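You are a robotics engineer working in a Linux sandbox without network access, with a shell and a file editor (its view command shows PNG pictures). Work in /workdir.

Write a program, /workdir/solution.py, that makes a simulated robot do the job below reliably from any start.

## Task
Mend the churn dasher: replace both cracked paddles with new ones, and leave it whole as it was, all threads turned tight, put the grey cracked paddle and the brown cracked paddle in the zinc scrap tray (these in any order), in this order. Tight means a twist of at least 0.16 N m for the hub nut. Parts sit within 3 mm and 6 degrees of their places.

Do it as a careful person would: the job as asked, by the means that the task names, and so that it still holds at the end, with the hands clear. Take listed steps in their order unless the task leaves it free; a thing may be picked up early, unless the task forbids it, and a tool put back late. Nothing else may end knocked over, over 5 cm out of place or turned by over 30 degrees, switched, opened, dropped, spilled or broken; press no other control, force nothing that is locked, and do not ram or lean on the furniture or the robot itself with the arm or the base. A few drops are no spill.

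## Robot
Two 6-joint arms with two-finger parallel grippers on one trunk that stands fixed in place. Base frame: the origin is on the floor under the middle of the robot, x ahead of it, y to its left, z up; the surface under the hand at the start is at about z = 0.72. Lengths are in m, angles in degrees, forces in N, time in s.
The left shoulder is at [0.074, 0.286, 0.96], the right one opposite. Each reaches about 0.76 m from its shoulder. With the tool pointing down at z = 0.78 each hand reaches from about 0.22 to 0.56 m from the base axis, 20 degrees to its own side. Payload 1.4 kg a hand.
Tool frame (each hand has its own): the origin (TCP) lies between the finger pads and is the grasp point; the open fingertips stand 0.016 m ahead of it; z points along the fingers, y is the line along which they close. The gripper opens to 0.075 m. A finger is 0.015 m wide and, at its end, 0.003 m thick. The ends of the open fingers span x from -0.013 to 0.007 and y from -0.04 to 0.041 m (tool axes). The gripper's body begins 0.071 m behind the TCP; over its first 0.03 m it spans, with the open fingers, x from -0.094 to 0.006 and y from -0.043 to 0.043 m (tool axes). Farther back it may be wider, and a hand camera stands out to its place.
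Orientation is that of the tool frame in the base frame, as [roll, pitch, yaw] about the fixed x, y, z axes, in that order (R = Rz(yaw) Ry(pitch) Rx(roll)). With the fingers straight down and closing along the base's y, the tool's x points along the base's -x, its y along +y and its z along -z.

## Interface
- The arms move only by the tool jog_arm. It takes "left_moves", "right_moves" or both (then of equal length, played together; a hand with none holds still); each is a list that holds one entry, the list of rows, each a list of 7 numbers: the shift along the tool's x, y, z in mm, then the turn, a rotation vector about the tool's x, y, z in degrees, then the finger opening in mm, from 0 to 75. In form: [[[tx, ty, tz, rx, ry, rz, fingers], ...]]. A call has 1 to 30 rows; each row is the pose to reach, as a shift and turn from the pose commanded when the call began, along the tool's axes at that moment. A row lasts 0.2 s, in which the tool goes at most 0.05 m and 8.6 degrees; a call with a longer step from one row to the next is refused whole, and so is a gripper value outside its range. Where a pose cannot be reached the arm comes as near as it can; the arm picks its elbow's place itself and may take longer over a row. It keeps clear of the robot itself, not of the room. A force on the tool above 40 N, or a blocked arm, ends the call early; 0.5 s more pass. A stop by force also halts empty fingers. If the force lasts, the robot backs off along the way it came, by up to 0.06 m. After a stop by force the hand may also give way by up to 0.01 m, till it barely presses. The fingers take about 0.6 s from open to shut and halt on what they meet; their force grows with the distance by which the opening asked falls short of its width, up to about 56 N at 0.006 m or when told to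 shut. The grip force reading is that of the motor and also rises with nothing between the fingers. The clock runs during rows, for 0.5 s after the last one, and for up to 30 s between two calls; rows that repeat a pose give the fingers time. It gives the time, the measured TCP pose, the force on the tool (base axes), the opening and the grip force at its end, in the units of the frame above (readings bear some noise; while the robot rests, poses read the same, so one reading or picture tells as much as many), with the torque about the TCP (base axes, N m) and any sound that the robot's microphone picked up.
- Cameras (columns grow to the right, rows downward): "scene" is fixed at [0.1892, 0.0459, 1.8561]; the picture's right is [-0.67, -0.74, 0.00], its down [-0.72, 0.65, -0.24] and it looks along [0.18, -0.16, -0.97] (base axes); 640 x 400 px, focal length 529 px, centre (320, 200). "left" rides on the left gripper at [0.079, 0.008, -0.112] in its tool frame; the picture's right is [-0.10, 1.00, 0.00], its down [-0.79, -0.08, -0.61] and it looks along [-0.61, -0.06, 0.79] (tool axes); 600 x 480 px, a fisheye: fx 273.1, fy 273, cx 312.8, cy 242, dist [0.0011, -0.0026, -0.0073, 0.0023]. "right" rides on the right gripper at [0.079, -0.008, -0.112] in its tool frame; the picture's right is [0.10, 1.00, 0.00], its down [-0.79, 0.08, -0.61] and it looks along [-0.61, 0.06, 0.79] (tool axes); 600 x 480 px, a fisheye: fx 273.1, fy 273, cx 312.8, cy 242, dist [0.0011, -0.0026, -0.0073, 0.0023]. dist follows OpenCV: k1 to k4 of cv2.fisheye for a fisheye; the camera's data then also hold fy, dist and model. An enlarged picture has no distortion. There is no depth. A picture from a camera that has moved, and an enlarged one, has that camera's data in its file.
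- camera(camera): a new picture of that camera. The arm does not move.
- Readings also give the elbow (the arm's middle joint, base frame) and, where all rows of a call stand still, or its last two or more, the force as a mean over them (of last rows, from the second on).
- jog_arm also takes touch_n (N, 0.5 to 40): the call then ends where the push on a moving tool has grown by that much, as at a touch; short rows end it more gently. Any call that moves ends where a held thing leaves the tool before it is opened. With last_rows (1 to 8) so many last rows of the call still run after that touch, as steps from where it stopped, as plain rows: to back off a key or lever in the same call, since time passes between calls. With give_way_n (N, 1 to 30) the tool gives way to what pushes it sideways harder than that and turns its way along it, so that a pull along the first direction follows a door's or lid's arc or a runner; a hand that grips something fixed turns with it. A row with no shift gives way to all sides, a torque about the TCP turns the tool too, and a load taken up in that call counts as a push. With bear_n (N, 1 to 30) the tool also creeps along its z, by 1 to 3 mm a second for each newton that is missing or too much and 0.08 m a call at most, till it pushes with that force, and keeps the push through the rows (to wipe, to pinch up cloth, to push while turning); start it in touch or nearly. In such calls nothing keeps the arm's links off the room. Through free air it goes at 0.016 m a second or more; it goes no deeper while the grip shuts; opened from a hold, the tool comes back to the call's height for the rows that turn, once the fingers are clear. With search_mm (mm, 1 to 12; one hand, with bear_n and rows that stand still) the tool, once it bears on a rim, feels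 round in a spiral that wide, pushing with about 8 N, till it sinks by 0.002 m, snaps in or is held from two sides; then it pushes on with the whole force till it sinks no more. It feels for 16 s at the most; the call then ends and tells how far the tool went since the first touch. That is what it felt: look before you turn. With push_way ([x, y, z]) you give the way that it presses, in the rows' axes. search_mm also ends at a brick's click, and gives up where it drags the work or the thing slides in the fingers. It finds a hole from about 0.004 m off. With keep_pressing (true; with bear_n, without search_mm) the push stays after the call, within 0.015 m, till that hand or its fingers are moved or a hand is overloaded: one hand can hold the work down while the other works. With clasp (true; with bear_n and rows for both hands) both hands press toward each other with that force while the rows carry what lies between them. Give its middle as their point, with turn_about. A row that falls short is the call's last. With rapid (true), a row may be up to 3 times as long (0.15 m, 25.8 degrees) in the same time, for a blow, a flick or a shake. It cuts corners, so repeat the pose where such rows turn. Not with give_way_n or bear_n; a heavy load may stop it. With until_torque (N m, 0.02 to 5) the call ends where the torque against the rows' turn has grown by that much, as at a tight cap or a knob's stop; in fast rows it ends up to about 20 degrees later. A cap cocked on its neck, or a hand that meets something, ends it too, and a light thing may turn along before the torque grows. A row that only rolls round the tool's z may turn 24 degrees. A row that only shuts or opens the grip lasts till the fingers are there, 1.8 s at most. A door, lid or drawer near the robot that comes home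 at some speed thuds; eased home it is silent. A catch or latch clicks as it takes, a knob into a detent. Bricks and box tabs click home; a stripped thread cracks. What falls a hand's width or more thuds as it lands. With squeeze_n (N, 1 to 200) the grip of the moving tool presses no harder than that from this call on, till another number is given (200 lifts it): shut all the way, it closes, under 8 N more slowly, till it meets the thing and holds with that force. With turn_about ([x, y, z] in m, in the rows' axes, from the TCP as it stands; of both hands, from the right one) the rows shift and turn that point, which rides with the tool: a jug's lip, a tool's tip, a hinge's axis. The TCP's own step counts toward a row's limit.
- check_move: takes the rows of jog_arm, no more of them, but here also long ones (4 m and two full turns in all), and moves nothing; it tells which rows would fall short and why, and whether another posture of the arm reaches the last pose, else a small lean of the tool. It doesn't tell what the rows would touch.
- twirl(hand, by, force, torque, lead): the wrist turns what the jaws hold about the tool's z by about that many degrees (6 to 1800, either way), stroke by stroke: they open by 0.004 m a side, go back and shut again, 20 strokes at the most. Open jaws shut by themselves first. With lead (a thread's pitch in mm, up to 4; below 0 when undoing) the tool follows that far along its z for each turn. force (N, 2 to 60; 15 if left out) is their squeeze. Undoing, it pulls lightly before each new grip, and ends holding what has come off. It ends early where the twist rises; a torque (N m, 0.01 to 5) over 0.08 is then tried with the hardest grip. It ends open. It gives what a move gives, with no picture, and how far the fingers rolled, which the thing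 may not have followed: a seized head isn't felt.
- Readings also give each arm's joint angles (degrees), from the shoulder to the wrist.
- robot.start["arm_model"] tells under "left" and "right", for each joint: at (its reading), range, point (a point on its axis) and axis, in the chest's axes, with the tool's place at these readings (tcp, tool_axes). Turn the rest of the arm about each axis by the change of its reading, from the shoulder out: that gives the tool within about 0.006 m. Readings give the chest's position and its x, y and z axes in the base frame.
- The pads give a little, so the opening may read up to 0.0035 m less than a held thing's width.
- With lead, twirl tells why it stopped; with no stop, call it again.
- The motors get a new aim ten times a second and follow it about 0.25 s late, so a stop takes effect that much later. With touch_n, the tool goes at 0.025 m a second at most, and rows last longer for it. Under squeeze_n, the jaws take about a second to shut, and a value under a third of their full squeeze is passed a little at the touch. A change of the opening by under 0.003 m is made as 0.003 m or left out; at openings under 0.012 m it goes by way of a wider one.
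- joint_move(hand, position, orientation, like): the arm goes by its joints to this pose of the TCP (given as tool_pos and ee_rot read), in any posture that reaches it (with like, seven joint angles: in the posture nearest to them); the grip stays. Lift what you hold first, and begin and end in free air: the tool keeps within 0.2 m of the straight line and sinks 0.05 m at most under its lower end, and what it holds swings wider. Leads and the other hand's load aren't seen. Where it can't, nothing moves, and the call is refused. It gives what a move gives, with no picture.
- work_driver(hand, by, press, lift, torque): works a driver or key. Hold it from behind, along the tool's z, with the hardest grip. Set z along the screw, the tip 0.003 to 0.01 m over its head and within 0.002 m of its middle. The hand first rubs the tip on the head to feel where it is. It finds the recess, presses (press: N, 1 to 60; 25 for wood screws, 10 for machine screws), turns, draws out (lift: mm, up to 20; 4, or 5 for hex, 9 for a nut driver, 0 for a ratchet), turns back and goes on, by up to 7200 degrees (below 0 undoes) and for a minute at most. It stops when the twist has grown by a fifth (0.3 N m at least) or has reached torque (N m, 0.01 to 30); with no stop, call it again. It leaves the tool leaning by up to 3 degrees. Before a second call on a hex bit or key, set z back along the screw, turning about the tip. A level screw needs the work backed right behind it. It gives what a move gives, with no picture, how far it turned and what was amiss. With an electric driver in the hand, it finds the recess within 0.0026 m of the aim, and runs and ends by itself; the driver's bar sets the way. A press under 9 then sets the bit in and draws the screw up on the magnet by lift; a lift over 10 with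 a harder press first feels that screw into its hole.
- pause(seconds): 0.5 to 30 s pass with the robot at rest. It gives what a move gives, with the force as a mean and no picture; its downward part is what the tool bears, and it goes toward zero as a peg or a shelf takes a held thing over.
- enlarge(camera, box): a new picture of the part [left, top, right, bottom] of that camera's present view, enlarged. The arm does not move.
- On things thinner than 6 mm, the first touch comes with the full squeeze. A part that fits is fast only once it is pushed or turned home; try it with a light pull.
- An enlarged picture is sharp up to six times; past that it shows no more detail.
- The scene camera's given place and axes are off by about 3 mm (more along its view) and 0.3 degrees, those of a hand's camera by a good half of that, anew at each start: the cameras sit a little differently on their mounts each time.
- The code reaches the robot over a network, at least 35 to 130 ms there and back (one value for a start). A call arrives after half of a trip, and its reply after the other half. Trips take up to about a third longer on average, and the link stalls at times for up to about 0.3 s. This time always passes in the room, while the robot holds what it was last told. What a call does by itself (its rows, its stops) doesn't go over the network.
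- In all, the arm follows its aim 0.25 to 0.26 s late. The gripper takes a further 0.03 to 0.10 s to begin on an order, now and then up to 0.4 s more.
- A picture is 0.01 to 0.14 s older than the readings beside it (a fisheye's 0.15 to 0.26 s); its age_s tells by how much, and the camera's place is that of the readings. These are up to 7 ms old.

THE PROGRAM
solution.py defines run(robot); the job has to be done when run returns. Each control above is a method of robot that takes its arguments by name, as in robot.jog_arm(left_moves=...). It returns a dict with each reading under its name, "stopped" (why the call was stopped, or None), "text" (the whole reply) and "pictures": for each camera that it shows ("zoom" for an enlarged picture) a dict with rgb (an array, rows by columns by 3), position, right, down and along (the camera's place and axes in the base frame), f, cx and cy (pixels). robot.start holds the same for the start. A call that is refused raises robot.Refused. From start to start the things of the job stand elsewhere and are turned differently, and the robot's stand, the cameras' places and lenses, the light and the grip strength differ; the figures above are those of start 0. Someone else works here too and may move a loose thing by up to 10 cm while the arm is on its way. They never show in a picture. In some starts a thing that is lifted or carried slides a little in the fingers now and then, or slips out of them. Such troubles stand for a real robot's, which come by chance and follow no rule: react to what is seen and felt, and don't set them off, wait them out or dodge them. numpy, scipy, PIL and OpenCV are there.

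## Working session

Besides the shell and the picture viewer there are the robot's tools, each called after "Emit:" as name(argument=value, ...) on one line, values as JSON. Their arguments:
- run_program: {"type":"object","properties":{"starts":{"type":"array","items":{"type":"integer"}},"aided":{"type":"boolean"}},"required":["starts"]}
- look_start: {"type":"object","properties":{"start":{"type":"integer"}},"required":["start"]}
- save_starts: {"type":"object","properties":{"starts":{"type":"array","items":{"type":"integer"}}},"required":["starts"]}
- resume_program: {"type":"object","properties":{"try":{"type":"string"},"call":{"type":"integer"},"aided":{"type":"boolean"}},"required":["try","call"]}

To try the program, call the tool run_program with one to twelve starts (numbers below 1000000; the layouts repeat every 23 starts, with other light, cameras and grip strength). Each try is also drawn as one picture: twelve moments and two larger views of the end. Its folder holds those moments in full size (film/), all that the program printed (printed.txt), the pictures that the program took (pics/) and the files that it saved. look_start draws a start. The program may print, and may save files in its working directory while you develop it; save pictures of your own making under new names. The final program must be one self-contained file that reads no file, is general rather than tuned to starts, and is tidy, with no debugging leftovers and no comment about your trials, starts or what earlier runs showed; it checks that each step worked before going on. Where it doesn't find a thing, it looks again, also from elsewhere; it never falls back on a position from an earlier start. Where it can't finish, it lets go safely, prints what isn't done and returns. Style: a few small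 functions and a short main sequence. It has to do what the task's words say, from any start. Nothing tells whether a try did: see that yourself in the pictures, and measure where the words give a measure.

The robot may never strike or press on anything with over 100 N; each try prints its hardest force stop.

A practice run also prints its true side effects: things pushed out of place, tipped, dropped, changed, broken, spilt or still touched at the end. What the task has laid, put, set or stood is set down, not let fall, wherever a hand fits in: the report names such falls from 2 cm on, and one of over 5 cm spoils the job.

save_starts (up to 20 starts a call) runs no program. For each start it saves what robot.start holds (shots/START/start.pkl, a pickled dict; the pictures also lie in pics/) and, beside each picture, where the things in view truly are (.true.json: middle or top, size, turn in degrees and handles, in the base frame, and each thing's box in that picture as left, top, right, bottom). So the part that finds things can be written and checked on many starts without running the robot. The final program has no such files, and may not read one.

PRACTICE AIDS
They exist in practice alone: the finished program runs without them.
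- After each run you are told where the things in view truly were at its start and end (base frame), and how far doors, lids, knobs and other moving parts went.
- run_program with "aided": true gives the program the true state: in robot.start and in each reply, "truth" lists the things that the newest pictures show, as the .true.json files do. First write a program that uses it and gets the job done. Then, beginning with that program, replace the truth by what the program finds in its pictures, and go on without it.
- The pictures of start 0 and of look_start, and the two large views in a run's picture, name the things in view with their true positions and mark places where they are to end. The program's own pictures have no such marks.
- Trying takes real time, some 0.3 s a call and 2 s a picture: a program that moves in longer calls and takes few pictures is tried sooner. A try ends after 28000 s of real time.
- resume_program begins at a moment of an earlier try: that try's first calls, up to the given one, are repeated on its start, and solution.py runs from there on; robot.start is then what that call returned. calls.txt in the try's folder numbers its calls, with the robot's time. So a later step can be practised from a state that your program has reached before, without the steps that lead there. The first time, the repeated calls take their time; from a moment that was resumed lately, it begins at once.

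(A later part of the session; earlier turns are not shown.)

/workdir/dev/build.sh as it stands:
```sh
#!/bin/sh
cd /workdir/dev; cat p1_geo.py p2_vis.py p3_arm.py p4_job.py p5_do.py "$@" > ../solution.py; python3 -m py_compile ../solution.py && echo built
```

Emit:
run_program(starts=[262,257,215,206,264,265,266,267,268,269,270,271])

```text
start 262: the program ran to its end; ended at 669 s after 395 calls; force stops 0; side effects: none; picture: runs/028_start262/film.png
truly, at the start (base frame, m): paddle middle [0.458, 0.363, 0.777], turned -25.0 degrees; paddle middle [0.487, -0.212, 0.809], turned -45.0 degrees; paddle middle [0.487, -0.148, 0.809], turned 45.0 degrees; paddle middle [0.433, 0.309, 0.777], turned -25.0 degrees; hub nut middle [0.455, -0.18, 0.866], turned -90.0 degrees; cracked paddle middle [0.423, -0.212, 0.809], turned -135.0 degrees; cracked paddle middle [0.423, -0.148, 0.809], turned 135.0 degrees; scrap tray top [0.372, 0.04, 0.724], turned 122.0 degrees; zinc scrap tray middle [0.372, 0.04, 0.735], turned 122.0 degrees; paddle rest middle [0.445, 0.336, 0.737], turned -115.0 degrees; dasher hub middle [0.455, -0.18, 0.795], turned -90.0 degrees
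truly, at the end (base frame, m): paddle middle [0.424, -0.148, 0.809], turned 135.0 degrees; paddle middle [0.487, -0.212, 0.809], turned -45.0 degrees; paddle middle [0.487, -0.148, 0.809], turned 45.0 degrees; paddle middle [0.423, -0.212, 0.809], turned -135.0 degrees; hub nut middle [0.455, -0.18, 0.866], turned -176.0 degrees; cracked paddle middle [0.366, 0.089, 0.73], turned -55.0 degrees; cracked paddle middle [0.411, 0.018, 0.73], turned -58.0 degrees; scrap tray top [0.387, 0.052, 0.724], turned 125.0 degrees; paddle rest middle [0.445, 0.336, 0.737], turned -115.0 degrees; dasher hub middle [0.455, -0.18, 0.795], turned -90.0 degrees
! 369 626 the fingers missed the grey paddle
The dasher is mended and the cracked paddles lie in the tray.
calls 396 t 669.1

start 257: the program ran to its end; ended at 666 s after 370 calls; force stops 0; side effects: none; picture: runs/028_start257/film.png
truly, at the start (base frame, m): paddle middle [0.513, 0.265, 0.777], turned 3.0 degrees; paddle middle [0.487, -0.312, 0.809], turned -45.0 degrees; paddle middle [0.487, -0.248, 0.809], turned 45.0 degrees; paddle middle [0.516, 0.205, 0.777], turned 3.0 degrees; hub nut middle [0.455, -0.28, 0.866], turned -90.0 degrees; cracked paddle middle [0.423, -0.312, 0.809], turned -135.0 degrees; cracked paddle middle [0.423, -0.248, 0.809], turned 135.0 degrees; scrap tray top [0.464, -0.053, 0.724], turned -135.0 degrees; paddle rest middle [0.514, 0.235, 0.737], turned -87.0 degrees; dasher hub middle [0.455, -0.28, 0.795], turned -90.0 degrees
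truly, at the end (base frame, m): paddle middle [0.424, -0.248, 0.809], turned 135.0 degrees; paddle middle [0.487, -0.312, 0.809], turned -45.0 degrees; paddle middle [0.487, -0.248, 0.809], turned 45.0 degrees; paddle middle [0.423, -0.311, 0.809], turned -135.0 degrees; hub nut middle [0.455, -0.28, 0.865], turned -113.0 degrees; cracked paddle middle [0.432, -0.081, 0.73], turned 45.0 degrees; cracked paddle middle [0.496, -0.033, 0.73], turned -135.0 degrees; scrap tray top [0.464, -0.053, 0.724], turned -135.0 degrees; dasher hub middle [0.455, -0.28, 0.795], turned -90.0 degrees; green t-shirt middle [0.411, 0.825, 0.722], its own corners (two of the hem, then the upper outer ends) [[0.18, 0.992, 0.722], [0.18, 0.659, 0.722], [0.526, 0.573, 0.723], [0.526, 1.077, 0.723]], the middle of its top edge [0.614, 0.825, 0.722], 100% lying open
! 233 409 a part slipped out of the right hand
The dasher is mended and the cracked paddles lie in the tray.
calls 371 t 665.6

start 215: the program ran to its end; ended at 670 s after 368 calls; force stops 0; side effects: none; picture: runs/028_start215/film.png
truly, at the start (base frame, m): paddle middle [0.391, 0.247, 0.777], turned -35.0 degrees; paddle middle [0.537, -0.262, 0.809], turned -45.0 degrees; paddle middle [0.537, -0.198, 0.809], turned 45.0 degrees; paddle middle [0.356, 0.198, 0.777], turned -35.0 degrees; hub nut middle [0.505, -0.23, 0.866], turned -90.0 degrees; cracked paddle middle [0.473, -0.262, 0.809], turned -135.0 degrees; cracked paddle middle [0.473, -0.198, 0.809], turned 135.0 degrees; scrap tray top [0.587, -0.055, 0.724], turned 179.0 degrees; paddle rest middle [0.373, 0.222, 0.737], turned -125.0 degrees; zinc scrap tray middle [0.587, -0.055, 0.735], turned 179.0 degrees; dasher hub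 middle [0.505, -0.23, 0.795], turned -90.0 degrees
truly, at the end (base frame, m): paddle middle [0.473, -0.198, 0.809], turned 135.0 degrees; paddle middle [0.537, -0.262, 0.809], turned -45.0 degrees; paddle middle [0.537, -0.198, 0.809], turned 45.0 degrees; paddle middle [0.473, -0.261, 0.809], turned -135.0 degrees; hub nut middle [0.505, -0.23, 0.866], turned 121.0 degrees; cracked paddle middle [0.559, -0.058, 0.742], turned -92.0 degrees; cracked paddle middle [0.574, -0.05, 0.73], turned 119.0 degrees; scrap tray top [0.586, -0.053, 0.724], turned 178.0 degrees; paddle rest middle [0.373, 0.223, 0.737], turned -125.0 degrees; dasher hub middle [0.505, -0.23, 0.795], turned -90.0 degrees
! 12 28 the paddle rest is not where it was
The dasher is mended and the cracked paddles lie in the tray.
calls 369 t 669.8

start 206: the program ran to its end; ended at 754 s after 443 calls; force stops 0; side effects: none; picture: runs/028_start206/film.png
truly, at the start (base frame, m): paddle middle [0.532, 0.409, 0.777], turned 19.0 degrees; paddle middle [0.537, -0.162, 0.809], turned -45.0 degrees; paddle middle [0.537, -0.098, 0.809], turned 45.0 degrees; paddle middle [0.552, 0.352, 0.777], turned 19.0 degrees; hub nut middle [0.505, -0.13, 0.866], turned -90.0 degrees; cracked paddle middle [0.473, -0.162, 0.809], turned -135.0 degrees; cracked paddle middle [0.473, -0.098, 0.809], turned 135.0 degrees; scrap tray top [0.47, 0.082, 0.724], turned 14.0 degrees; zinc scrap tray middle [0.47, 0.082, 0.735], turned 14.0 degrees; dasher hub middle [0.505, -0.13, 0.795], turned -90.0 degrees; paddle rest middle [0.542, 0.38, 0.737], turned -71.0 degrees
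truly, at the end (base frame, m): paddle middle [0.474, -0.098, 0.809], turned 135.0 degrees; paddle middle [0.537, -0.162, 0.809], turned -45.0 degrees; paddle middle [0.537, -0.099, 0.809], turned 45.0 degrees; paddle middle [0.473, -0.162, 0.809], turned -135.0 degrees; hub nut middle [0.505, -0.13, 0.865], turned 173.0 degrees; cracked paddle middle [0.431, 0.078, 0.73], turned 14.0 degrees; cracked paddle middle [0.509, 0.099, 0.73], turned -165.0 degrees; scrap tray top [0.47, 0.082, 0.724], turned 14.0 degrees; paddle rest middle [0.542, 0.381, 0.737], turned -71.0 degrees
! 395 681 the fingers missed the grey paddle
The dasher is mended and the cracked paddles lie in the tray.
calls 444 t 754.5

start 264: the program ran to its end; ended at 733 s after 413 calls; force stops 0; side effects: none; picture: runs/028_start264/film.png
truly, at the start (base frame, m): paddle middle [0.52, 0.263, 0.777], turned 31.0 degrees; paddle middle [0.587, -0.312, 0.809], turned -45.0 degrees; paddle middle [0.587, -0.248, 0.809], turned 45.0 degrees; paddle middle [0.552, 0.212, 0.777], turned 31.0 degrees; hub nut middle [0.555, -0.28, 0.866], turned -90.0 degrees; cracked paddle middle [0.523, -0.312, 0.809], turned -135.0 degrees; cracked paddle middle [0.523, -0.248, 0.809], turned 135.0 degrees; scrap tray top [0.463, -0.068, 0.724], turned 152.0 degrees; paddle rest middle [0.536, 0.237, 0.737], turned -59.0 degrees
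truly, at the end (base frame, m): paddle middle [0.524, -0.248, 0.809], turned 135.0 degrees; paddle middle [0.586, -0.312, 0.809], turned -45.0 degrees; paddle middle [0.587, -0.248, 0.809], turned 45.0 degrees; paddle middle [0.523, -0.311, 0.809], turned -135.0 degrees; hub nut middle [0.555, -0.28, 0.865], turned -179.0 degrees; cracked paddle middle [0.503, -0.09, 0.73], turned 151.0 degrees; cracked paddle middle [0.426, -0.048, 0.73], turned -29.0 degrees; scrap tray top [0.469, -0.065, 0.724], turned 152.0 degrees; dasher hub middle [0.555, -0.28, 0.795], turned -90.0 degrees
! 168 305 the new paddle has been moved
! 226 399 the new paddle has been moved
The dasher is mended and the cracked paddles lie in the tray.
calls 414 t 732.8

start 265: the program ran to its end; ended at 654 s after 381 calls; force stops 0; side effects: none; picture: runs/028_start265/film.png
truly, at the start (base frame, m): paddle middle [0.422, 0.362, 0.777], turned 2.0 degrees; paddle middle [0.487, -0.212, 0.809], turned -45.0 degrees; paddle middle [0.487, -0.148, 0.809], turned 45.0 degrees; paddle middle [0.424, 0.302, 0.777], turned 2.0 degrees; hub nut middle [0.455, -0.18, 0.866], turned -90.0 degrees; cracked paddle middle [0.423, -0.212, 0.809], turned -135.0 degrees; cracked paddle middle [0.423, -0.148, 0.809], turned 135.0 degrees; scrap tray top [0.408, 0.068, 0.724], turned -19.0 degrees; zinc scrap tray middle [0.408, 0.068, 0.735], turned -19.0 degrees; dasher hub middle [0.455, -0.18, 0.795], turned -90.0 degrees; paddle rest middle [0.423, 0.332, 0.737], turned -88.0 degrees
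truly, at the end (base frame, m): paddle middle [0.424, -0.148, 0.809], turned 135.0 degrees; paddle middle [0.487, -0.212, 0.809], turned -45.0 degrees; paddle middle [0.487, -0.148, 0.809], turned 45.0 degrees; paddle middle [0.423, -0.212, 0.809], turned -135.0 degrees; hub nut middle [0.455, -0.18, 0.866], turned -148.0 degrees; cracked paddle middle [0.459, 0.072, 0.73], turned -34.0 degrees; cracked paddle middle [0.369, 0.077, 0.73], turned -19.0 degrees; scrap tray top [0.408, 0.068, 0.724], turned -19.0 degrees; paddle rest middle [0.423, 0.332, 0.737], turned -88.0 degrees; dasher hub middle [0.455, -0.18, 0.795], turned -90.0 degrees
The dasher is mended and the cracked paddles lie in the tray.
calls 382 t 654.3

start 266: the program ran to its end; ended at 746 s after 421 calls; force stops 0; side effects: none; picture: runs/028_start266/film.png
truly, at the start (base frame, m): paddle middle [0.387, 0.255, 0.777], turned -8.0 degrees; paddle middle [0.537, -0.162, 0.809], turned -45.0 degrees; paddle middle [0.537, -0.098, 0.809], turned 45.0 degrees; paddle middle [0.378, 0.196, 0.777], turned -8.0 degrees; hub nut middle [0.505, -0.13, 0.866], turned -90.0 degrees; cracked paddle middle [0.473, -0.162, 0.809], turned -135.0 degrees; cracked paddle middle [0.473, -0.098, 0.809], turned 135.0 degrees; scrap tray top [0.636, 0.095, 0.724], turned 179.0 degrees; paddle rest middle [0.382, 0.226, 0.737], turned -98.0 degrees; dasher hub middle [0.505, -0.13, 0.795], turned -90.0 degrees; zinc scrap tray middle [0.636, 0.095, 0.735], turned 179.0 degrees
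truly, at the end (base frame, m): paddle middle [0.473, -0.098, 0.809], turned 135.0 degrees; paddle middle [0.536, -0.162, 0.809], turned -45.0 degrees; paddle middle [0.537, -0.098, 0.809], turned 45.0 degrees; paddle middle [0.473, -0.161, 0.809], turned -135.0 degrees; hub nut middle [0.505, -0.13, 0.865], turned 142.0 degrees; cracked paddle middle [0.608, 0.11, 0.741], turned 90.0 degrees; cracked paddle middle [0.614, 0.103, 0.73], turned 105.0 degrees; scrap tray top [0.636, 0.096, 0.724], turned 179.0 degrees; paddle rest middle [0.382, 0.227, 0.737], turned -98.0 degrees
The dasher is mended and the cracked paddles lie in the tray.
calls 422 t 746.1

start 267: the program ran to its end; ended at 698 s after 400 calls; force stops 0; side effects: none; picture: runs/028_start267/film.png
truly, at the start (base frame, m): paddle middle [0.593, 0.275, 0.777], turned 23.0 degrees; paddle middle [0.537, -0.212, 0.809], turned -45.0 degrees; paddle middle [0.537, -0.148, 0.809], turned 45.0 degrees; paddle middle [0.617, 0.22, 0.777], turned 23.0 degrees; hub nut middle [0.505, -0.18, 0.866], turned -90.0 degrees; cracked paddle middle [0.473, -0.212, 0.809], turned -135.0 degrees; cracked paddle middle [0.473, -0.148, 0.809], turned 135.0 degrees; scrap tray top [0.482, 0.058, 0.724], turned 4.0 degrees
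truly, at the end (base frame, m): paddle middle [0.474, -0.148, 0.809], turned 135.0 degrees; paddle middle [0.537, -0.212, 0.809], turned -45.0 degrees; paddle middle [0.537, -0.148, 0.809], turned 45.0 degrees; paddle middle [0.473, -0.211, 0.809], turned -135.0 degrees; hub nut middle [0.505, -0.18, 0.865], turned -176.0 degrees; cracked paddle middle [0.433, 0.06, 0.73], turned 5.0 degrees; cracked paddle middle [0.52, 0.055, 0.73], turned -87.0 degrees; scrap tray top [0.482, 0.057, 0.724], turned 4.0 degrees
The dasher is mended and the cracked paddles lie in the tray.
calls 401 t 697.8

start 268: the program ran to its end; ended at 674 s after 379 calls; force stops 0; side effects: none; picture: runs/028_start268/film.png
truly, at the start (base frame, m): paddle middle [0.388, 0.266, 0.777], turned -23.0 degrees; paddle middle [0.537, -0.162, 0.809], turned -45.0 degrees; paddle middle [0.537, -0.098, 0.809], turned 45.0 degrees; paddle middle [0.364, 0.211, 0.777], turned -23.0 degrees; hub nut middle [0.505, -0.13, 0.866], turned -90.0 degrees; cracked paddle middle [0.473, -0.162, 0.809], turned -135.0 degrees; cracked paddle middle [0.473, -0.098, 0.809], turned 135.0 degrees; scrap tray top [0.641, 0.08, 0.724], turned -128.0 degrees; paddle rest middle [0.376, 0.238, 0.737], turned -113.0 degrees; dasher hub middle [0.505, -0.13, 0.795], turned -90.0 degrees; zinc scrap tray middle [0.641, 0.08, 0.735], turned -128.0 degrees
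truly, at the end (base frame, m): paddle middle [0.474, -0.098, 0.809], turned 135.0 degrees; paddle middle [0.536, -0.162, 0.809], turned -45.0 degrees; paddle middle [0.537, -0.098, 0.809], turned 45.0 degrees; paddle middle [0.473, -0.161, 0.809], turned -135.0 degrees; hub nut middle [0.505, -0.13, 0.866], turned 163.0 degrees; cracked paddle middle [0.675, 0.112, 0.73], turned 52.0 degrees; cracked paddle middle [0.62, 0.05, 0.73], turned 51.0 degrees; scrap tray top [0.642, 0.08, 0.724], turned -128.0 degrees; paddle rest middle [0.376, 0.238, 0.737], turned -113.0 degrees
The dasher is mended and the cracked paddles lie in the tray.
calls 380 t 674.1

start 269: the program ran to its end; ended at 683 s after 375 calls; force stops 0; side effects: none; picture: runs/028_start269/film.png
truly, at the start (base frame, m): paddle middle [0.371, 0.248, 0.777], turned -30.0 degrees; paddle middle [0.487, -0.312, 0.809], turned -45.0 degrees; paddle middle [0.487, -0.248, 0.809], turned 45.0 degrees; paddle middle [0.341, 0.196, 0.777], turned -30.0 degrees; hub nut middle [0.455, -0.28, 0.866], turned -90.0 degrees; cracked paddle middle [0.423, -0.312, 0.809], turned -135.0 degrees; cracked paddle middle [0.423, -0.248, 0.809], turned 135.0 degrees; scrap tray top [0.352, -0.076, 0.724], turned -20.0 degrees; paddle rest middle [0.356, 0.222, 0.737], turned -120.0 degrees; dasher hub middle [0.455, -0.28, 0.795], turned -90.0 degrees
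truly, at the end (base frame, m): paddle middle [0.424, -0.248, 0.809], turned 135.0 degrees; paddle middle [0.487, -0.312, 0.809], turned -45.0 degrees; paddle middle [0.487, -0.248, 0.809], turned 45.0 degrees; paddle middle [0.423, -0.311, 0.809], turned -135.0 degrees; hub nut middle [0.455, -0.28, 0.866], turned -112.0 degrees; cracked paddle middle [0.31, -0.065, 0.73], turned -20.0 degrees; cracked paddle middle [0.393, -0.084, 0.73], turned 160.0 degrees; scrap tray top [0.355, -0.076, 0.724], turned -20.0 degrees; dasher hub middle [0.455, -0.28, 0.795], turned -90.0 degrees; paddle rest middle [0.356, 0.222, 0.737], turned -120.0 degrees; green t-shirt middle [0.411, 0.825, 0.722], its own corners (two of the hem, then the upper outer ends) [[0.18, 0.992, 0.722], [0.18, 0.659, 0.722], [0.526, 0.573, 0.723], [0.526, 1.077, 0.723]], the middle of its top edge [0.614, 0.825, 0.722], 100% lying open
! 323 599 the fingers missed the brown paddle
The dasher is mended and the cracked paddles lie in the tray.
calls 376 t 682.6

start 270: the program ran to its end; ended at 717 s after 394 calls; force stops 0; side effects: none; picture: runs/028_start270/film.png
truly, at the start (base frame, m): paddle middle [0.557, 0.184, 0.777], turned -19.0 degrees; paddle middle [0.587, -0.362, 0.809], turned -45.0 degrees; paddle middle [0.587, -0.298, 0.809], turned 45.0 degrees; paddle middle [0.537, 0.128, 0.777], turned -19.0 degrees; hub nut middle [0.555, -0.33, 0.866], turned -90.0 degrees; cracked paddle middle [0.523, -0.362, 0.809], turned -135.0 degrees; cracked paddle middle [0.523, -0.298, 0.809], turned 135.0 degrees; scrap tray top [0.484, -0.095, 0.724], turned -160.0 degrees; paddle rest middle [0.547, 0.156, 0.737], turned -109.0 degrees
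truly, at the end (base frame, m): paddle middle [0.524, -0.298, 0.809], turned 135.0 degrees; paddle middle [0.586, -0.362, 0.809], turned -45.0 degrees; paddle middle [0.587, -0.299, 0.809], turned 45.0 degrees; paddle middle [0.523, -0.362, 0.809], turned -135.0 degrees; hub nut middle [0.555, -0.33, 0.865], turned -121.0 degrees; cracked paddle middle [0.444, -0.106, 0.73], turned 20.0 degrees; cracked paddle middle [0.518, -0.071, 0.73], turned -161.0 degrees; scrap tray top [0.483, -0.095, 0.724], turned -160.0 degrees; dasher hub middle [0.555, -0.33, 0.795], turned -90.0 degrees
The dasher is mended and the cracked paddles lie in the tray.
calls 395 t 716.7

start 271: the program ran to its end; ended at 644 s after 371 calls; force stops 0; side effects: none; picture: runs/028_start271/film.png
truly, at the start (base frame, m): paddle middle [0.458, 0.239, 0.777], turned 24.0 degrees; paddle middle [0.537, -0.312, 0.809], turned -45.0 degrees; paddle middle [0.537, -0.248, 0.809], turned 45.0 degrees; paddle middle [0.483, 0.185, 0.777], turned 24.0 degrees; hub nut middle [0.505, -0.28, 0.866], turned -90.0 degrees; cracked paddle middle [0.473, -0.312, 0.809], turned -135.0 degrees; cracked paddle middle [0.473, -0.248, 0.809], turned 135.0 degrees; scrap tray top [0.494, -0.006, 0.724], turned 104.0 degrees; dasher hub middle [0.505, -0.28, 0.795], turned -90.0 degrees; zinc scrap tray middle [0.494, -0.006, 0.735], turned 104.0 degrees; paddle rest middle [0.47, 0.212, 0.737], turned -66.0 degrees
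truly, at the end (base frame, m): paddle middle [0.473, -0.248, 0.809], turned 135.0 degrees; paddle middle [0.536, -0.312, 0.809], turned -45.0 degrees; paddle middle [0.537, -0.248, 0.809], turned 45.0 degrees; paddle middle [0.473, -0.311, 0.809], turned -135.0 degrees; hub nut middle [0.505, -0.28, 0.866], turned -149.0 degrees; cracked paddle middle [0.491, 0.045, 0.73], turned 103.0 degrees; cracked paddle middle [0.501, -0.042, 0.73], turned 103.0 degrees; scrap tray top [0.493, -0.003, 0.724], turned 104.0 degrees; dasher hub middle [0.505, -0.28, 0.795], turned -90.0 degrees; paddle rest middle [0.47, 0.212, 0.737], turned -66.0 degrees
The dasher is mended and the cracked paddles lie in the tray.
calls 372 t 644.4
```

```bash
cd /workdir/dev; cat lg.sh; export OMP_NUM_THREADS=1; (python3 rp.py 028_start262/ > /dev/null 2>&1; python3 rp.py 028_start206/ >/dev/null 2>&1) & python3 rp.py 028_start269/ >/dev/null 2>&1; python3 rp.py 028_start215/ >/dev/null 2>&1; wait; ls ../runs/028_start262; sh lg.sh 028_start262 325 396 190
```

```text
#!/bin/sh
# lg.sh RUN from to : log lines between call numbers
awk -v a=$2 -v b=$3 '{ if ($1 ~ /^[0-9]+$/) n=$1; if (n>=a && n<=b) print }' /workdir/runs/$1/log.txt | sed -e 's/ cpu [0-9.]*//' -e 's/ mount (.*//' -e 's/TRUE-EST/T-E/' -e 's/  */ /g' -e 's/stopped in row/STOP/' | cut -c1-${4:-215}
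calls.txt
film
film.png
jog.pkl
log.txt
ov
pics
printed.txt
rec.pkl
solution.py
325 568.3 r move<descend<reach_nut<tighten<scr 2 [457.6 -178.8 898.6|-179.8 11.6 -164.0] err (0.2 0.0 -0.0|-0.3 -0.2 -0.1) q [59.] F [0. 0. 1.] Mz 0.03 op 59.8 
326 569.9 r move<descend<reach_nut<tighten<scr 5 [456.9 -177.7 880.5|179.7 11.3 -164.1] err (-0.5 1.1 -0.1|0.2 0.3 -0.2) q [61.] F [-2. -1. 2.] Mz -0.01 op 59.8 
327 570.8 r fingers<tighten<screw_on_nut 1 [457.2 -178.9 879.3|179.8 11.4 -164.2] err (-0.2 -0.0 -1.4|0.1 0.2 -0.3) q [62.] F [-2. -1. 0.] Mz -0.05 op 30.7 
328 571.8 r tighten<screw_on_nut 2 [457.8 -178.0 879.3|-180.0 11.6 -167.3] err (0.6 0.8 0.1|-0.1 -0.3 1.9) q [62.] F [2. 1. 3.] Mz 0.25 op 30.6 
329 572.8 r tighten<screw_on_nut 2 [458.5 -178.2 878.9|179.9 11.7 -170.5] err (1.3 0.6 -0.4|-0.0 -0.3 1.7) q [62.] F [-4. 0. -0.] Mz 0.16 op 30.1 
330 573.8 r tighten<screw_on_nut 2 [459.0 -178.0 878.8|180.0 11.8 -173.8] err (1.8 0.8 -0.5|-0.1 -0.5 1.4) q [62.] F [-3. -1. -1.] Mz 0.27 op 29.8 
331 574.7 r tighten<screw_on_nut 2 [458.7 -178.3 878.5|-179.9 11.8 -175.1] err (1.6 0.6 -0.8|-0.3 -0.5 3.0) q [62.] F [-1. 0. -3.] Mz 0.48 op 29.6 
332 575.7 r fingers<tighten<screw_on_nut 1 [457.6 -177.8 878.7|179.9 11.5 -177.3] err (0.4 1.1 -0.5|-0.1 -0.1 0.9) q [61.] F [-2. -0. -1.] Mz 0.07 op 59.5 
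333 576.8 r back_off<tighten<screw_on_nut 3 [458.5 -179.8 909.3|-180.0 11.6 -177.5] err (1.0 -2.0 0.6|-0.1 -0.1 -0.3) q [56.] F [-1. 0. -2.] Mz 0.04 op 59.5 
334 578.0 r back_off<tighten<screw_on_nut 3 [454.7 -178.4 938.6|-180.0 11.7 -177.2] err (1.1 -0.4 0.3|-0.1 -0.2 0.0) q [52.] F [-1. -0. -2.] Mz 0.02 op 59.5 
===== scrap 1 at call 334
335 583.0 r travel<pick<scrap 13 [327.7 -474.8 844.3|178.8 -49.5 61.4] err (-0.9 -2.1 -2.2|-1.0 -0.7 0.0) q [83.] F [0. 0. 1.] Mz 0.03 op 74.6 
 LOOK brown paddle #337 [0.74 0.59 0.32] n263 d(-0.6 2.7 1.9|0.7 -0.1 0.1) 
338 585.9 r move<descend<pick<scrap 3 [334.4 -455.7 830.6|-178.3 -50.8 59.3] err (-1.0 1.4 -0.9|0.3 0.4 0.1) q [85.] F [-1. -1. 2.] Mz 0.04 op 74.6 
339 586.9 r move<descend<pick<scrap 2 [337.1 -459.3 813.2|-179.5 -50.6 60.0] err (1.6 -2.3 -0.3|-0.2 -0.2 -0.1) q [84.] F [-1. 4. 2.] Mz 0.03 op 74.6 
340 587.6 r move<descend<pick<scrap 1 [335.9 -455.5 812.4|-178.5 -50.8 59.4] err (0.5 1.5 -1.1|0.2 0.3 0.0) q [85.] F [ 0. -3. -2.] Mz -0.01 op 74.6 
341 589.2 r move<descend<pick<scrap 5 [336.3 -459.2 797.4|-179.8 -50.6 60.5] err (0.9 -2.1 1.9|-0.4 -0.3 0.1) q [84.] F [-1. 2. 1.] Mz 0.03 op 74.6 
342 590.0 r move<descend<pick<scrap 1 [334.2 -454.0 794.3|-178.4 -51.1 59.3] err (-1.2 3.0 -1.2|0.5 0.2 -0.0) q [85.] F [-2. 2. 2.] Mz -0.01 op 74.6 
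343 591.5 r fingers<pick<scrap 1 [333.9 -454.3 793.2|-178.1 -51.2 59.1] err (-1.5 2.7 -2.3|0.7 0.3 -0.0) q [85.] F [-2. 0. 1.] Mz 0.02 op 64.6 
344 593.2 r pick<scrap 6 [333.2 -451.9 843.2|-177.2 -51.4 58.4] err (-0.7 2.4 -0.0|0.5 0.4 -0.0) q [86.] F [ 0. -2. -3.] Mz 0.04 op 64.6 
 INSPECT brown paddle #346 [0.69 0.53 0.48] n254 d(0.5 -0.9 -1.0|-0.5 -0.7 -0.1) 
347 600.9 r travel<set_down<scrap 25 [362.3 -15.3 781.5|177.1 38.5 -149.7] err (-2.9 -1.2 -2.6|-1.1 0.4 0.4) q [109.] F [ 0. -0. 1.] Mz 0.01 op 64.3 
 INSPECT brown paddle #349 [0.62 0.61 0.42] n252 d(-0.2 -0.5 -1.6|-0.9 1.6 -0.9) 
 LOOK scrap tray #350 [0.6 0.57 0.56] n75 d(6.3 8.6 -0.4|0.0 0.4 -0.5) 
351 604.4 r move<set_down<scrap 3 [374.1 -3.4 767.7|176.2 41.7 -150.4] err (2.8 2.1 2.9|0.3 -0.4 -0.1) q [108.] F [-1. -1. 2.] Mz 0.05 op 64.3 
352 606.4 r set_down<scrap 7 [384.9 3.2 745.3|176.1 45.2 -150.6] err (13.6 8.7 17.6|2.1 -3.4 -0.2) q [108.] F [-2. -2. 6.] Mz -0.09 op 64.3 
353 607.1 r release<set_down<scrap 1 [385.0 4.0 745.1|175.9 45.3 -150.7] err (0.1 0.8 -0.2|0.1 -0.0 -0.0) q [108.] F [-2. -3. 4.] Mz -0.07 op 64.3 
354 608.1 r fingers<release<set_down<scrap 1 [384.8 5.2 746.0|175.8 45.5 -150.6] err (-0.1 1.9 0.7|0.3 -0.2 0.1) q [108.] F [-0. -0. 0.] Mz -0.01 op 75.0 
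355 609.2 r back_off<release<set_down<scrap 3 [382.2 3.9 774.7|175.5 45.4 -150.6] err (-2.6 -1.2 -1.3|0.1 0.2 0.2) q [109.] F [-0. -0. -1.] Mz 0.01 op 75.0 
356 610.4 r back_off<release<set_down<scrap 3 [374.0 -5.0 800.0|175.6 45.5 -150.9] err (0.9 -1.9 0.1|0.1 0.1 -0.2) q [112.] F [ 3. 2. -2.] Mz 0.07 op 75.0 
 LOOK brown paddle #358 [0.53 0.52 0.38] n264 d(0.9 2.0 1.8|-0.2 0.3 -0.1) 
===== scrap 0 at call 358
359 617.6 r travel<pick<scrap 23 [499.7 -411.1 842.6|-179.1 -62.1 58.8] err (-1.5 -5.1 2.4|0.3 0.3 -0.5) q [60.] F [-1. 2. 1.] Mz -0.01 op 75.0 
 LOOK grey paddle #361 [0.7 0.69 0.52] n263 d(-1.8 1.7 0.5|0.7 -0.0 -0.6) 
362 620.6 r move<descend<pick<scrap 3 [506.1 -384.4 823.3|-178.4 -62.7 58.5] err (-2.0 4.7 -4.1|0.2 0.3 0.4) q [66.] F [ 1. -2. -1.] Mz 0.05 op 75.0 
363 621.4 r move<descend<pick<scrap 1 [508.9 -389.1 827.5|-178.8 -62.6 58.3] err (0.8 0.1 0.2|0.0 0.3 -0.1) q [65.] F [-0. 1. -2.] Mz -0.01 op 75.0 
364 622.4 r move<descend<pick<scrap 2 [513.1 -392.7 824.1|178.3 -64.6 60.8] err (5.0 -3.6 14.8|1.1 -1.9 -0.3) q [64.] F [-3. 3. 3.] Mz -0.02 op 75.0 
365 623.3 r move<descend<pick<scrap 2 [510.3 -389.6 823.1|179.6 -65.2 59.7] err (2.2 -0.4 13.8|2.0 -1.8 -0.1) q [64.] F [-3. 2. 4.] Mz 0.02 op 75.0 
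366 624.1 r fingers<pick<scrap 1 [510.4 -389.6 823.3|179.6 -65.2 59.7] err (2.3 -0.5 14.0|2.0 -1.8 -0.1) q [64.] F [-1. 0. 4.] Mz 0.02 op 75.0 
367 625.2 r back_off<pick<scrap 3 [510.3 -388.4 854.3|179.4 -65.6 59.9] err (-0.1 1.3 1.0|0.2 -0.2 -0.0) q [66.] F [ 3. -4. -3.] Mz -0.01 op 75.0 
368 626.4 r back_off<pick<scrap 3 [501.9 -408.0 874.7|178.2 -65.6 60.8] err (0.8 -2.8 3.0|0.0 -0.7 -0.2) q [62.] F [ 1. 0. -1.] Mz -0.02 op 75.0 
!!! the fingers missed the grey paddle
369 629.4 r withdraw<travel<pick<scrap 11 [238.4 -501.9 979.5|180.0 0.2 149.8] err (-1.6 -1.9 -0.5|-0.1 -0.2 -0.2) q [80.] F [ 1. -0. -0.] Mz -0.03 op 75.0 
372 633.9 r travel<pick<scrap 12 [501.3 -404.0 842.7|179.4 -62.3 60.1] err (2.2 0.5 2.2|-0.6 -0.4 0.0) q [63.] F [-2. 2. 2.] Mz 0.06 op 75.0 
 LOOK grey paddle #374 [0.68 0.45 0.24] n263 d(-0.6 1.2 -0.4|-0.0 -0.0 -1.7) 
375 637.2 r move<descend<pick<scrap 4 [506.7 -389.2 826.7|-179.4 -62.8 57.4] err (-0.5 -1.3 -0.3|0.0 -0.1 0.1) q [69.] F [ 2. -2. -1.] Mz -0.01 op 75.0 
376 638.1 r move<descend<pick<scrap 2 [507.1 -388.5 809.6|-179.3 -62.8 57.3] err (-0.1 -0.7 0.6|0.1 -0.0 0.1) q [68.] F [-3. 2. 1.] Mz 0.01 op 75.0 
377 639.7 r move<descend<pick<scrap 5 [508.6 -389.0 792.3|179.8 -62.9 58.2] err (1.4 -1.2 1.4|-0.0 -0.4 0.2) q [67.] F [-2. 1. 2.] Mz 0.01 op 75.0 
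378 640.4 r move<descend<pick<scrap 1 [506.3 -386.3 788.7|-179.6 -62.8 57.6] err (-0.9 1.6 -2.3|0.1 -0.2 0.1) q [68.] F [ 2. -4. -2.] Mz 0.02 op 75.0 
379 641.9 r fingers<pick<scrap 1 [506.0 -386.3 788.7|-179.1 -62.9 57.1] err (-1.2 1.6 -2.3|0.2 -0.0 0.1) q [68.] F [ 1. -2. -0.] Mz -0.01 op 64.5 
380 643.6 r pick<scrap 6 [504.1 -384.4 837.0|-177.6 -62.7 55.8] err (-1.9 1.9 -1.7|0.2 0.7 -0.1) q [71.] F [ 2. -4. -3.] Mz 0.04 op 64.5 
 INSPECT grey paddle #382 [0.67 0.54 0.43] n253 d(0.4 -0.6 -0.5|0.0 -0.4 0.1) 
383 651.9 r travel<set_down<scrap 26 [332.8 67.4 784.4|176.4 27.2 -150.1] err (-3.3 -4.0 -2.5|-0.3 0.3 -0.2) q [83.] F [ 0. -0. 1.] Mz 0.01 op 64.5 
 INSPECT grey paddle #385 [0.59 0.52 0.48] n252 d(-0.1 -0.1 0.1|0.1 -0.0 -0.0) 
 LOOK scrap tray #386 [0.71 0.7 0.68] n75 d(7.9 8.6 -0.1|-0.2 -0.2 2.8) 
387 655.5 r move<set_down<scrap 3 [344.9 76.1 767.7|176.4 27.8 -147.4] err (2.0 -1.8 0.7|0.1 0.2 -0.4) q [80.] F [-2. -2. -0.] Mz -0.05 op 64.5 
388 657.5 r set_down<scrap 7 [346.6 79.6 746.9|177.4 29.2 -147.0] err (3.7 1.6 17.0|0.1 -1.4 -0.5) q [81.] F [-3. -4. 11.] Mz -0.16 op 64.3 
389 658.2 r release<set_down<scrap 1 [344.6 81.4 747.0|177.6 29.3 -146.8] err (-2.0 1.8 0.0|-0.1 -0.2 0.2) q [81.] F [-2. -3. 4.] Mz -0.06 op 64.3 
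390 659.2 r fingers<release<set_down<scrap 1 [345.1 83.3 748.0|176.9 29.6 -146.8] err (-1.5 3.8 1.0|0.6 -0.2 0.4) q [81.] F [-0. -2. 2.] Mz 0.02 op 75.0 
391 660.3 r back_off<release<set_down<scrap 3 [348.1 86.8 782.8|176.3 30.7 -147.1] err (3.0 3.5 4.8|1.0 -0.6 -0.0) q [80.] F [ 1. 1. -2.] Mz -0.03 op 75.0 
392 661.5 r back_off<release<set_down<scrap 3 [337.1 77.0 805.5|176.7 29.8 -146.8] err (-0.3 0.0 0.2|0.3 -0.0 0.1) q [83.] F [ 3. 4. -2.] Mz 0.04 op 75.0 
 LOOK grey paddle #394 [0.66 0.5 0.28] n265 d(1.1 1.0 2.6|-0.2 0.5 -0.4) 
395 669.1 r withdraw<clear_away 26 [241.3 -499.7 977.5|179.8 0.1 150.1] err (1.3 0.3 -2.5|0.1 -0.2 0.1) q [80.] F [ 2. -1. 2.] Mz 0.05 op 75.0 
```

View /workdir/runs/028_start262/film.png

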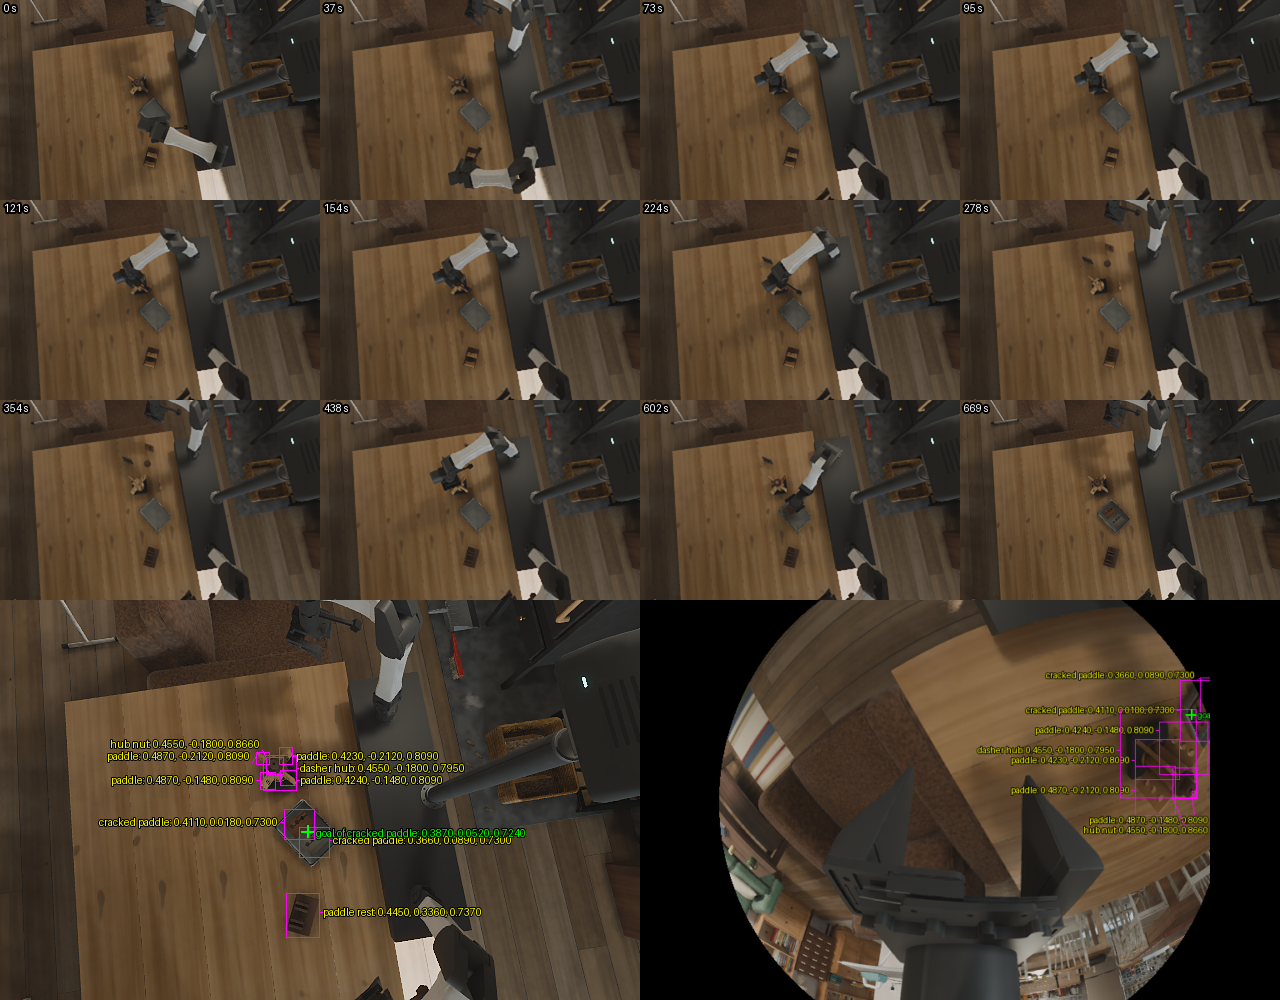

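```bash
cd /workdir/dev; sh lg.sh 028_start206 384 396 170; echo; sh lg.sh 028_start269 312 324 170; echo; sh lg.sh 028_start215 1 24 150 | grep -E "LOOK|FIND|!!!" ; mkdir -p old/v12; cp p?_*.py old/v12/; ./build.sh; cp ../solution.py old/v12/solution_final.py; md5sum ../solution.py; awk 'length>120' ../solution.py | wc -l; grep -n -E "open\(|pickle|imwrite|truth|\.json|_Rec" ../solution.py; diff old/v11/solution_final.py ../solution.py
```

```text
384 670.7 l travel<pick<scrap 17 [350.4 -83.0 842.0|-179.6 -61.2 -120.3] err (-2.0 -0.7 -0.8|0.6 -0.5 -0.2) q [79.] F [ 1. -0. 1.] Mz 0.00 op 75.0 
 LOOK grey paddle #386 [0.75 0.35 0.34] n264 d(0.2 -3.6 -1.6|-0.3 0.6 0.4) 
387 673.9 l move<descend<pick<scrap 3 [343.7 -102.0 827.0|179.6 -62.1 -118.8] err (-0.5 -1.0 -0.7|0.3 -0.3 0.2) q [81.] F [-2. 1. 1.] Mz -0.01 op 75.0 
388 674.8 l move<descend<pick<scrap 2 [345.7 -102.4 811.7|-179.3 -62.4 -120.1] err (1.6 -1.4 2.0|-0.2 -0.6 -0.2) q [79.] F [-5. 2. 2.] Mz 0.01 op 75.0 
389 675.6 l move<descend<pick<scrap 1 [343.4 -101.2 807.6|178.3 -62.7 -117.7] err (-0.8 -0.2 -2.1|0.0 0.5 0.2) q [80.] F [ 0. -0. 0.] Mz -0.02 op 75.0 
390 677.1 l move<descend<pick<scrap 5 [348.3 -103.4 798.9|-176.9 -62.9 -122.4] err (4.2 -2.4 7.2|-1.2 -1.3 -0.3) q [78.] F [1. 0. 1.] Mz 0.00 op 75.0 
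391 678.3 l move<descend<pick<scrap 3 [348.0 -104.2 798.6|-176.5 -63.1 -122.8] err (3.8 -3.2 6.9|-1.5 -1.4 -0.4) q [78.] F [2. 0. 3.] Mz -0.12 op 75.0 
392 679.0 l fingers<pick<scrap 1 [348.0 -104.2 798.7|-176.5 -63.1 -122.9] err (3.8 -3.2 7.1|-1.5 -1.4 -0.5) q [78.] F [1. 0. 4.] Mz -0.08 op 75.0 
393 680.2 l back_off<pick<scrap 3 [348.0 -102.6 825.9|-179.2 -63.0 -120.1] err (0.1 1.6 -2.8|0.7 1.0 0.3) q [79.] F [ 3. -2. -2.] Mz 0.00 op 75.0 
394 681.4 l back_off<pick<scrap 3 [358.6 -87.6 846.8|-177.1 -63.2 -122.1] err (2.0 1.0 -1.0|-0.0 0.3 0.3) q [78.] F [-1. -0. -2.] Mz 0.01 op 75.0 
!!! the fingers missed the grey paddle
396 689.6 l withdraw<travel<pick<scrap 26 [235.9 500.3 980.2|-179.7 0.1 -150.0] err (-4.1 0.3 0.2|-0.2 -0.3 -0.0) q [86.] F [1. 0. 1.] Mz 0.03 op 75.0 

312 586.0 r withdraw<travel<pick<scrap 11 [240.4 -498.8 981.0|-180.0 0.3 150.4] err (0.4 1.2 1.0|-0.1 -0.2 0.4) q [80.] F [ 3. -2. 1.] Mz -0.04 op 59.6 
313 589.8 l travel<pick<scrap 13 [513.6 394.8 842.8|178.6 -61.4 92.8] err (0.4 1.0 0.8|-0.5 -0.3 0.4) q [55.] F [-3. 1. 1.] Mz 0.04 op 75.1 
 LOOK brown paddle #315 [0.66 0.31] n263 d(-0.7 -0.1 2.4|0.9 0.7 0.6) 
316 593.0 l move<descend<pick<scrap 3 [510.9 411.4 828.4|-178.5 -62.7 90.5] err (-1.7 0.5 -2.3|-0.1 0.4 0.1) q [56.] F [-5. 2. 2.] Mz 0.03 op 75.1 
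317 593.8 l move<descend<pick<scrap 1 [514.3 412.1 829.3|-179.6 -62.8 91.2] err (1.7 1.2 -1.5|-0.1 -0.1 -0.2) q [56.] F [-2. -0. -1.] Mz 0.05 op 75.1 
318 594.9 l move<descend<pick<scrap 2 [518.4 411.3 824.4|177.7 -63.6 93.6] err (5.8 0.5 11.6|0.8 -1.3 -0.2) q [55.] F [-2. 2. 4.] Mz 0.01 op 75.1 
319 595.9 l move<descend<pick<scrap 2 [514.7 411.4 823.1|-179.0 -64.2 90.6] err (2.0 0.6 10.3|1.3 0.2 -0.4) q [55.] F [ 1. -0. 3.] Mz 0.01 op 75.1 
320 596.7 l fingers<pick<scrap 1 [514.6 411.7 823.0|-178.9 -64.4 90.4] err (1.9 0.9 10.2|1.5 0.3 -0.4) q [55.] F [-1. 1. 4.] Mz 0.05 op 75.1 
321 597.9 l back_off<pick<scrap 3 [514.1 411.1 851.7|-178.1 -64.5 89.4] err (-0.4 -0.6 -1.3|0.1 0.3 -0.2) q [56.] F [ 3. -1. -1.] Mz 0.01 op 75.1 
322 599.1 l back_off<pick<scrap 3 [517.7 393.5 875.1|-179.7 -64.5 90.9] err (2.7 -0.2 3.5|0.1 -0.4 -0.2) q [51.] F [-1. 0. -0.] Mz -0.01 op 75.1 
!!! the fingers missed the brown paddle
324 604.4 l withdraw<travel<pick<scrap 12 [236.1 497.5 982.5|-180.0 -0.3 -150.0] err (-3.9 -2.5 2.5|-0.2 0.3 -0.0) q [83.] F [2. 1. 2.] Mz 0.01 op 75.1 

!!! the paddle rest is not where it was
 LOOK paddle rest #11 [0.31 0.3 0.29] n849 d(12.8 -5.5 4.3|-0.7 -4.6 1.0) raised off [0. 0. 0. 0. 0. 0.]
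 FIND paddle rest #15 [0.59 0.58 0.57] n296 d(3.7 4.9 -0.2|1.9 -0.7 179.6) #16 [0.46 0.36 0.35] n307 d(0.2 0.4 -1.3|2.3 -0.4 179.8) [374.0 223.1 720.0
 LOOK paddle rest #19 [0.58 0.34 0.32] n686 d(12.8 -6.4 4.0|-0.1 -5.2 2.0) off [0.2 1.5 0. 4.2 1.5 0.3]
 LOOK paddle rest #22 [0.59 0.48 0.32] n745 d(0.7 0.5 1.1|-0.3 0.4 0.0) off [0.2 1.3 0.1 4.2 1.4 0.5]
 LOOK paddle rest #25 [0.56 0.31 0.27] n695 d(0.8 0.4 -0.7|0.2 -0.3 -0.2) off [0.2 1.3 0.1 4.2 1.5 0.8]
built
f1b54783c5d7e187717eb3965ec0cc61  ../solution.py
0
776a777,782
> def floor_tint(view, tray):
>     """How far from grey the floor of a tray at this pose looks, which tells zinc from wood and its shadows."""
>     floor = TRAY_FLOOR @ grid(np.linspace(-0.08, 0.08, 9), np.linspace(-0.055, 0.055, 7), 0)
>     return np.ptp(view.colours(tray @ floor), axis=-1).mean()
> 
> 
948c954,955
<         return sorted((fit for fit in fits if view.vacant(fit.pose)), key=lambda fit: -fit.score)
---
>         fits = [fit for fit in fits if view.vacant(fit.pose)]
>         return sorted(fits, key=lambda fit: 2 * (thing is self.tray) * floor_tint(view, fit.pose) - fit.score)
```

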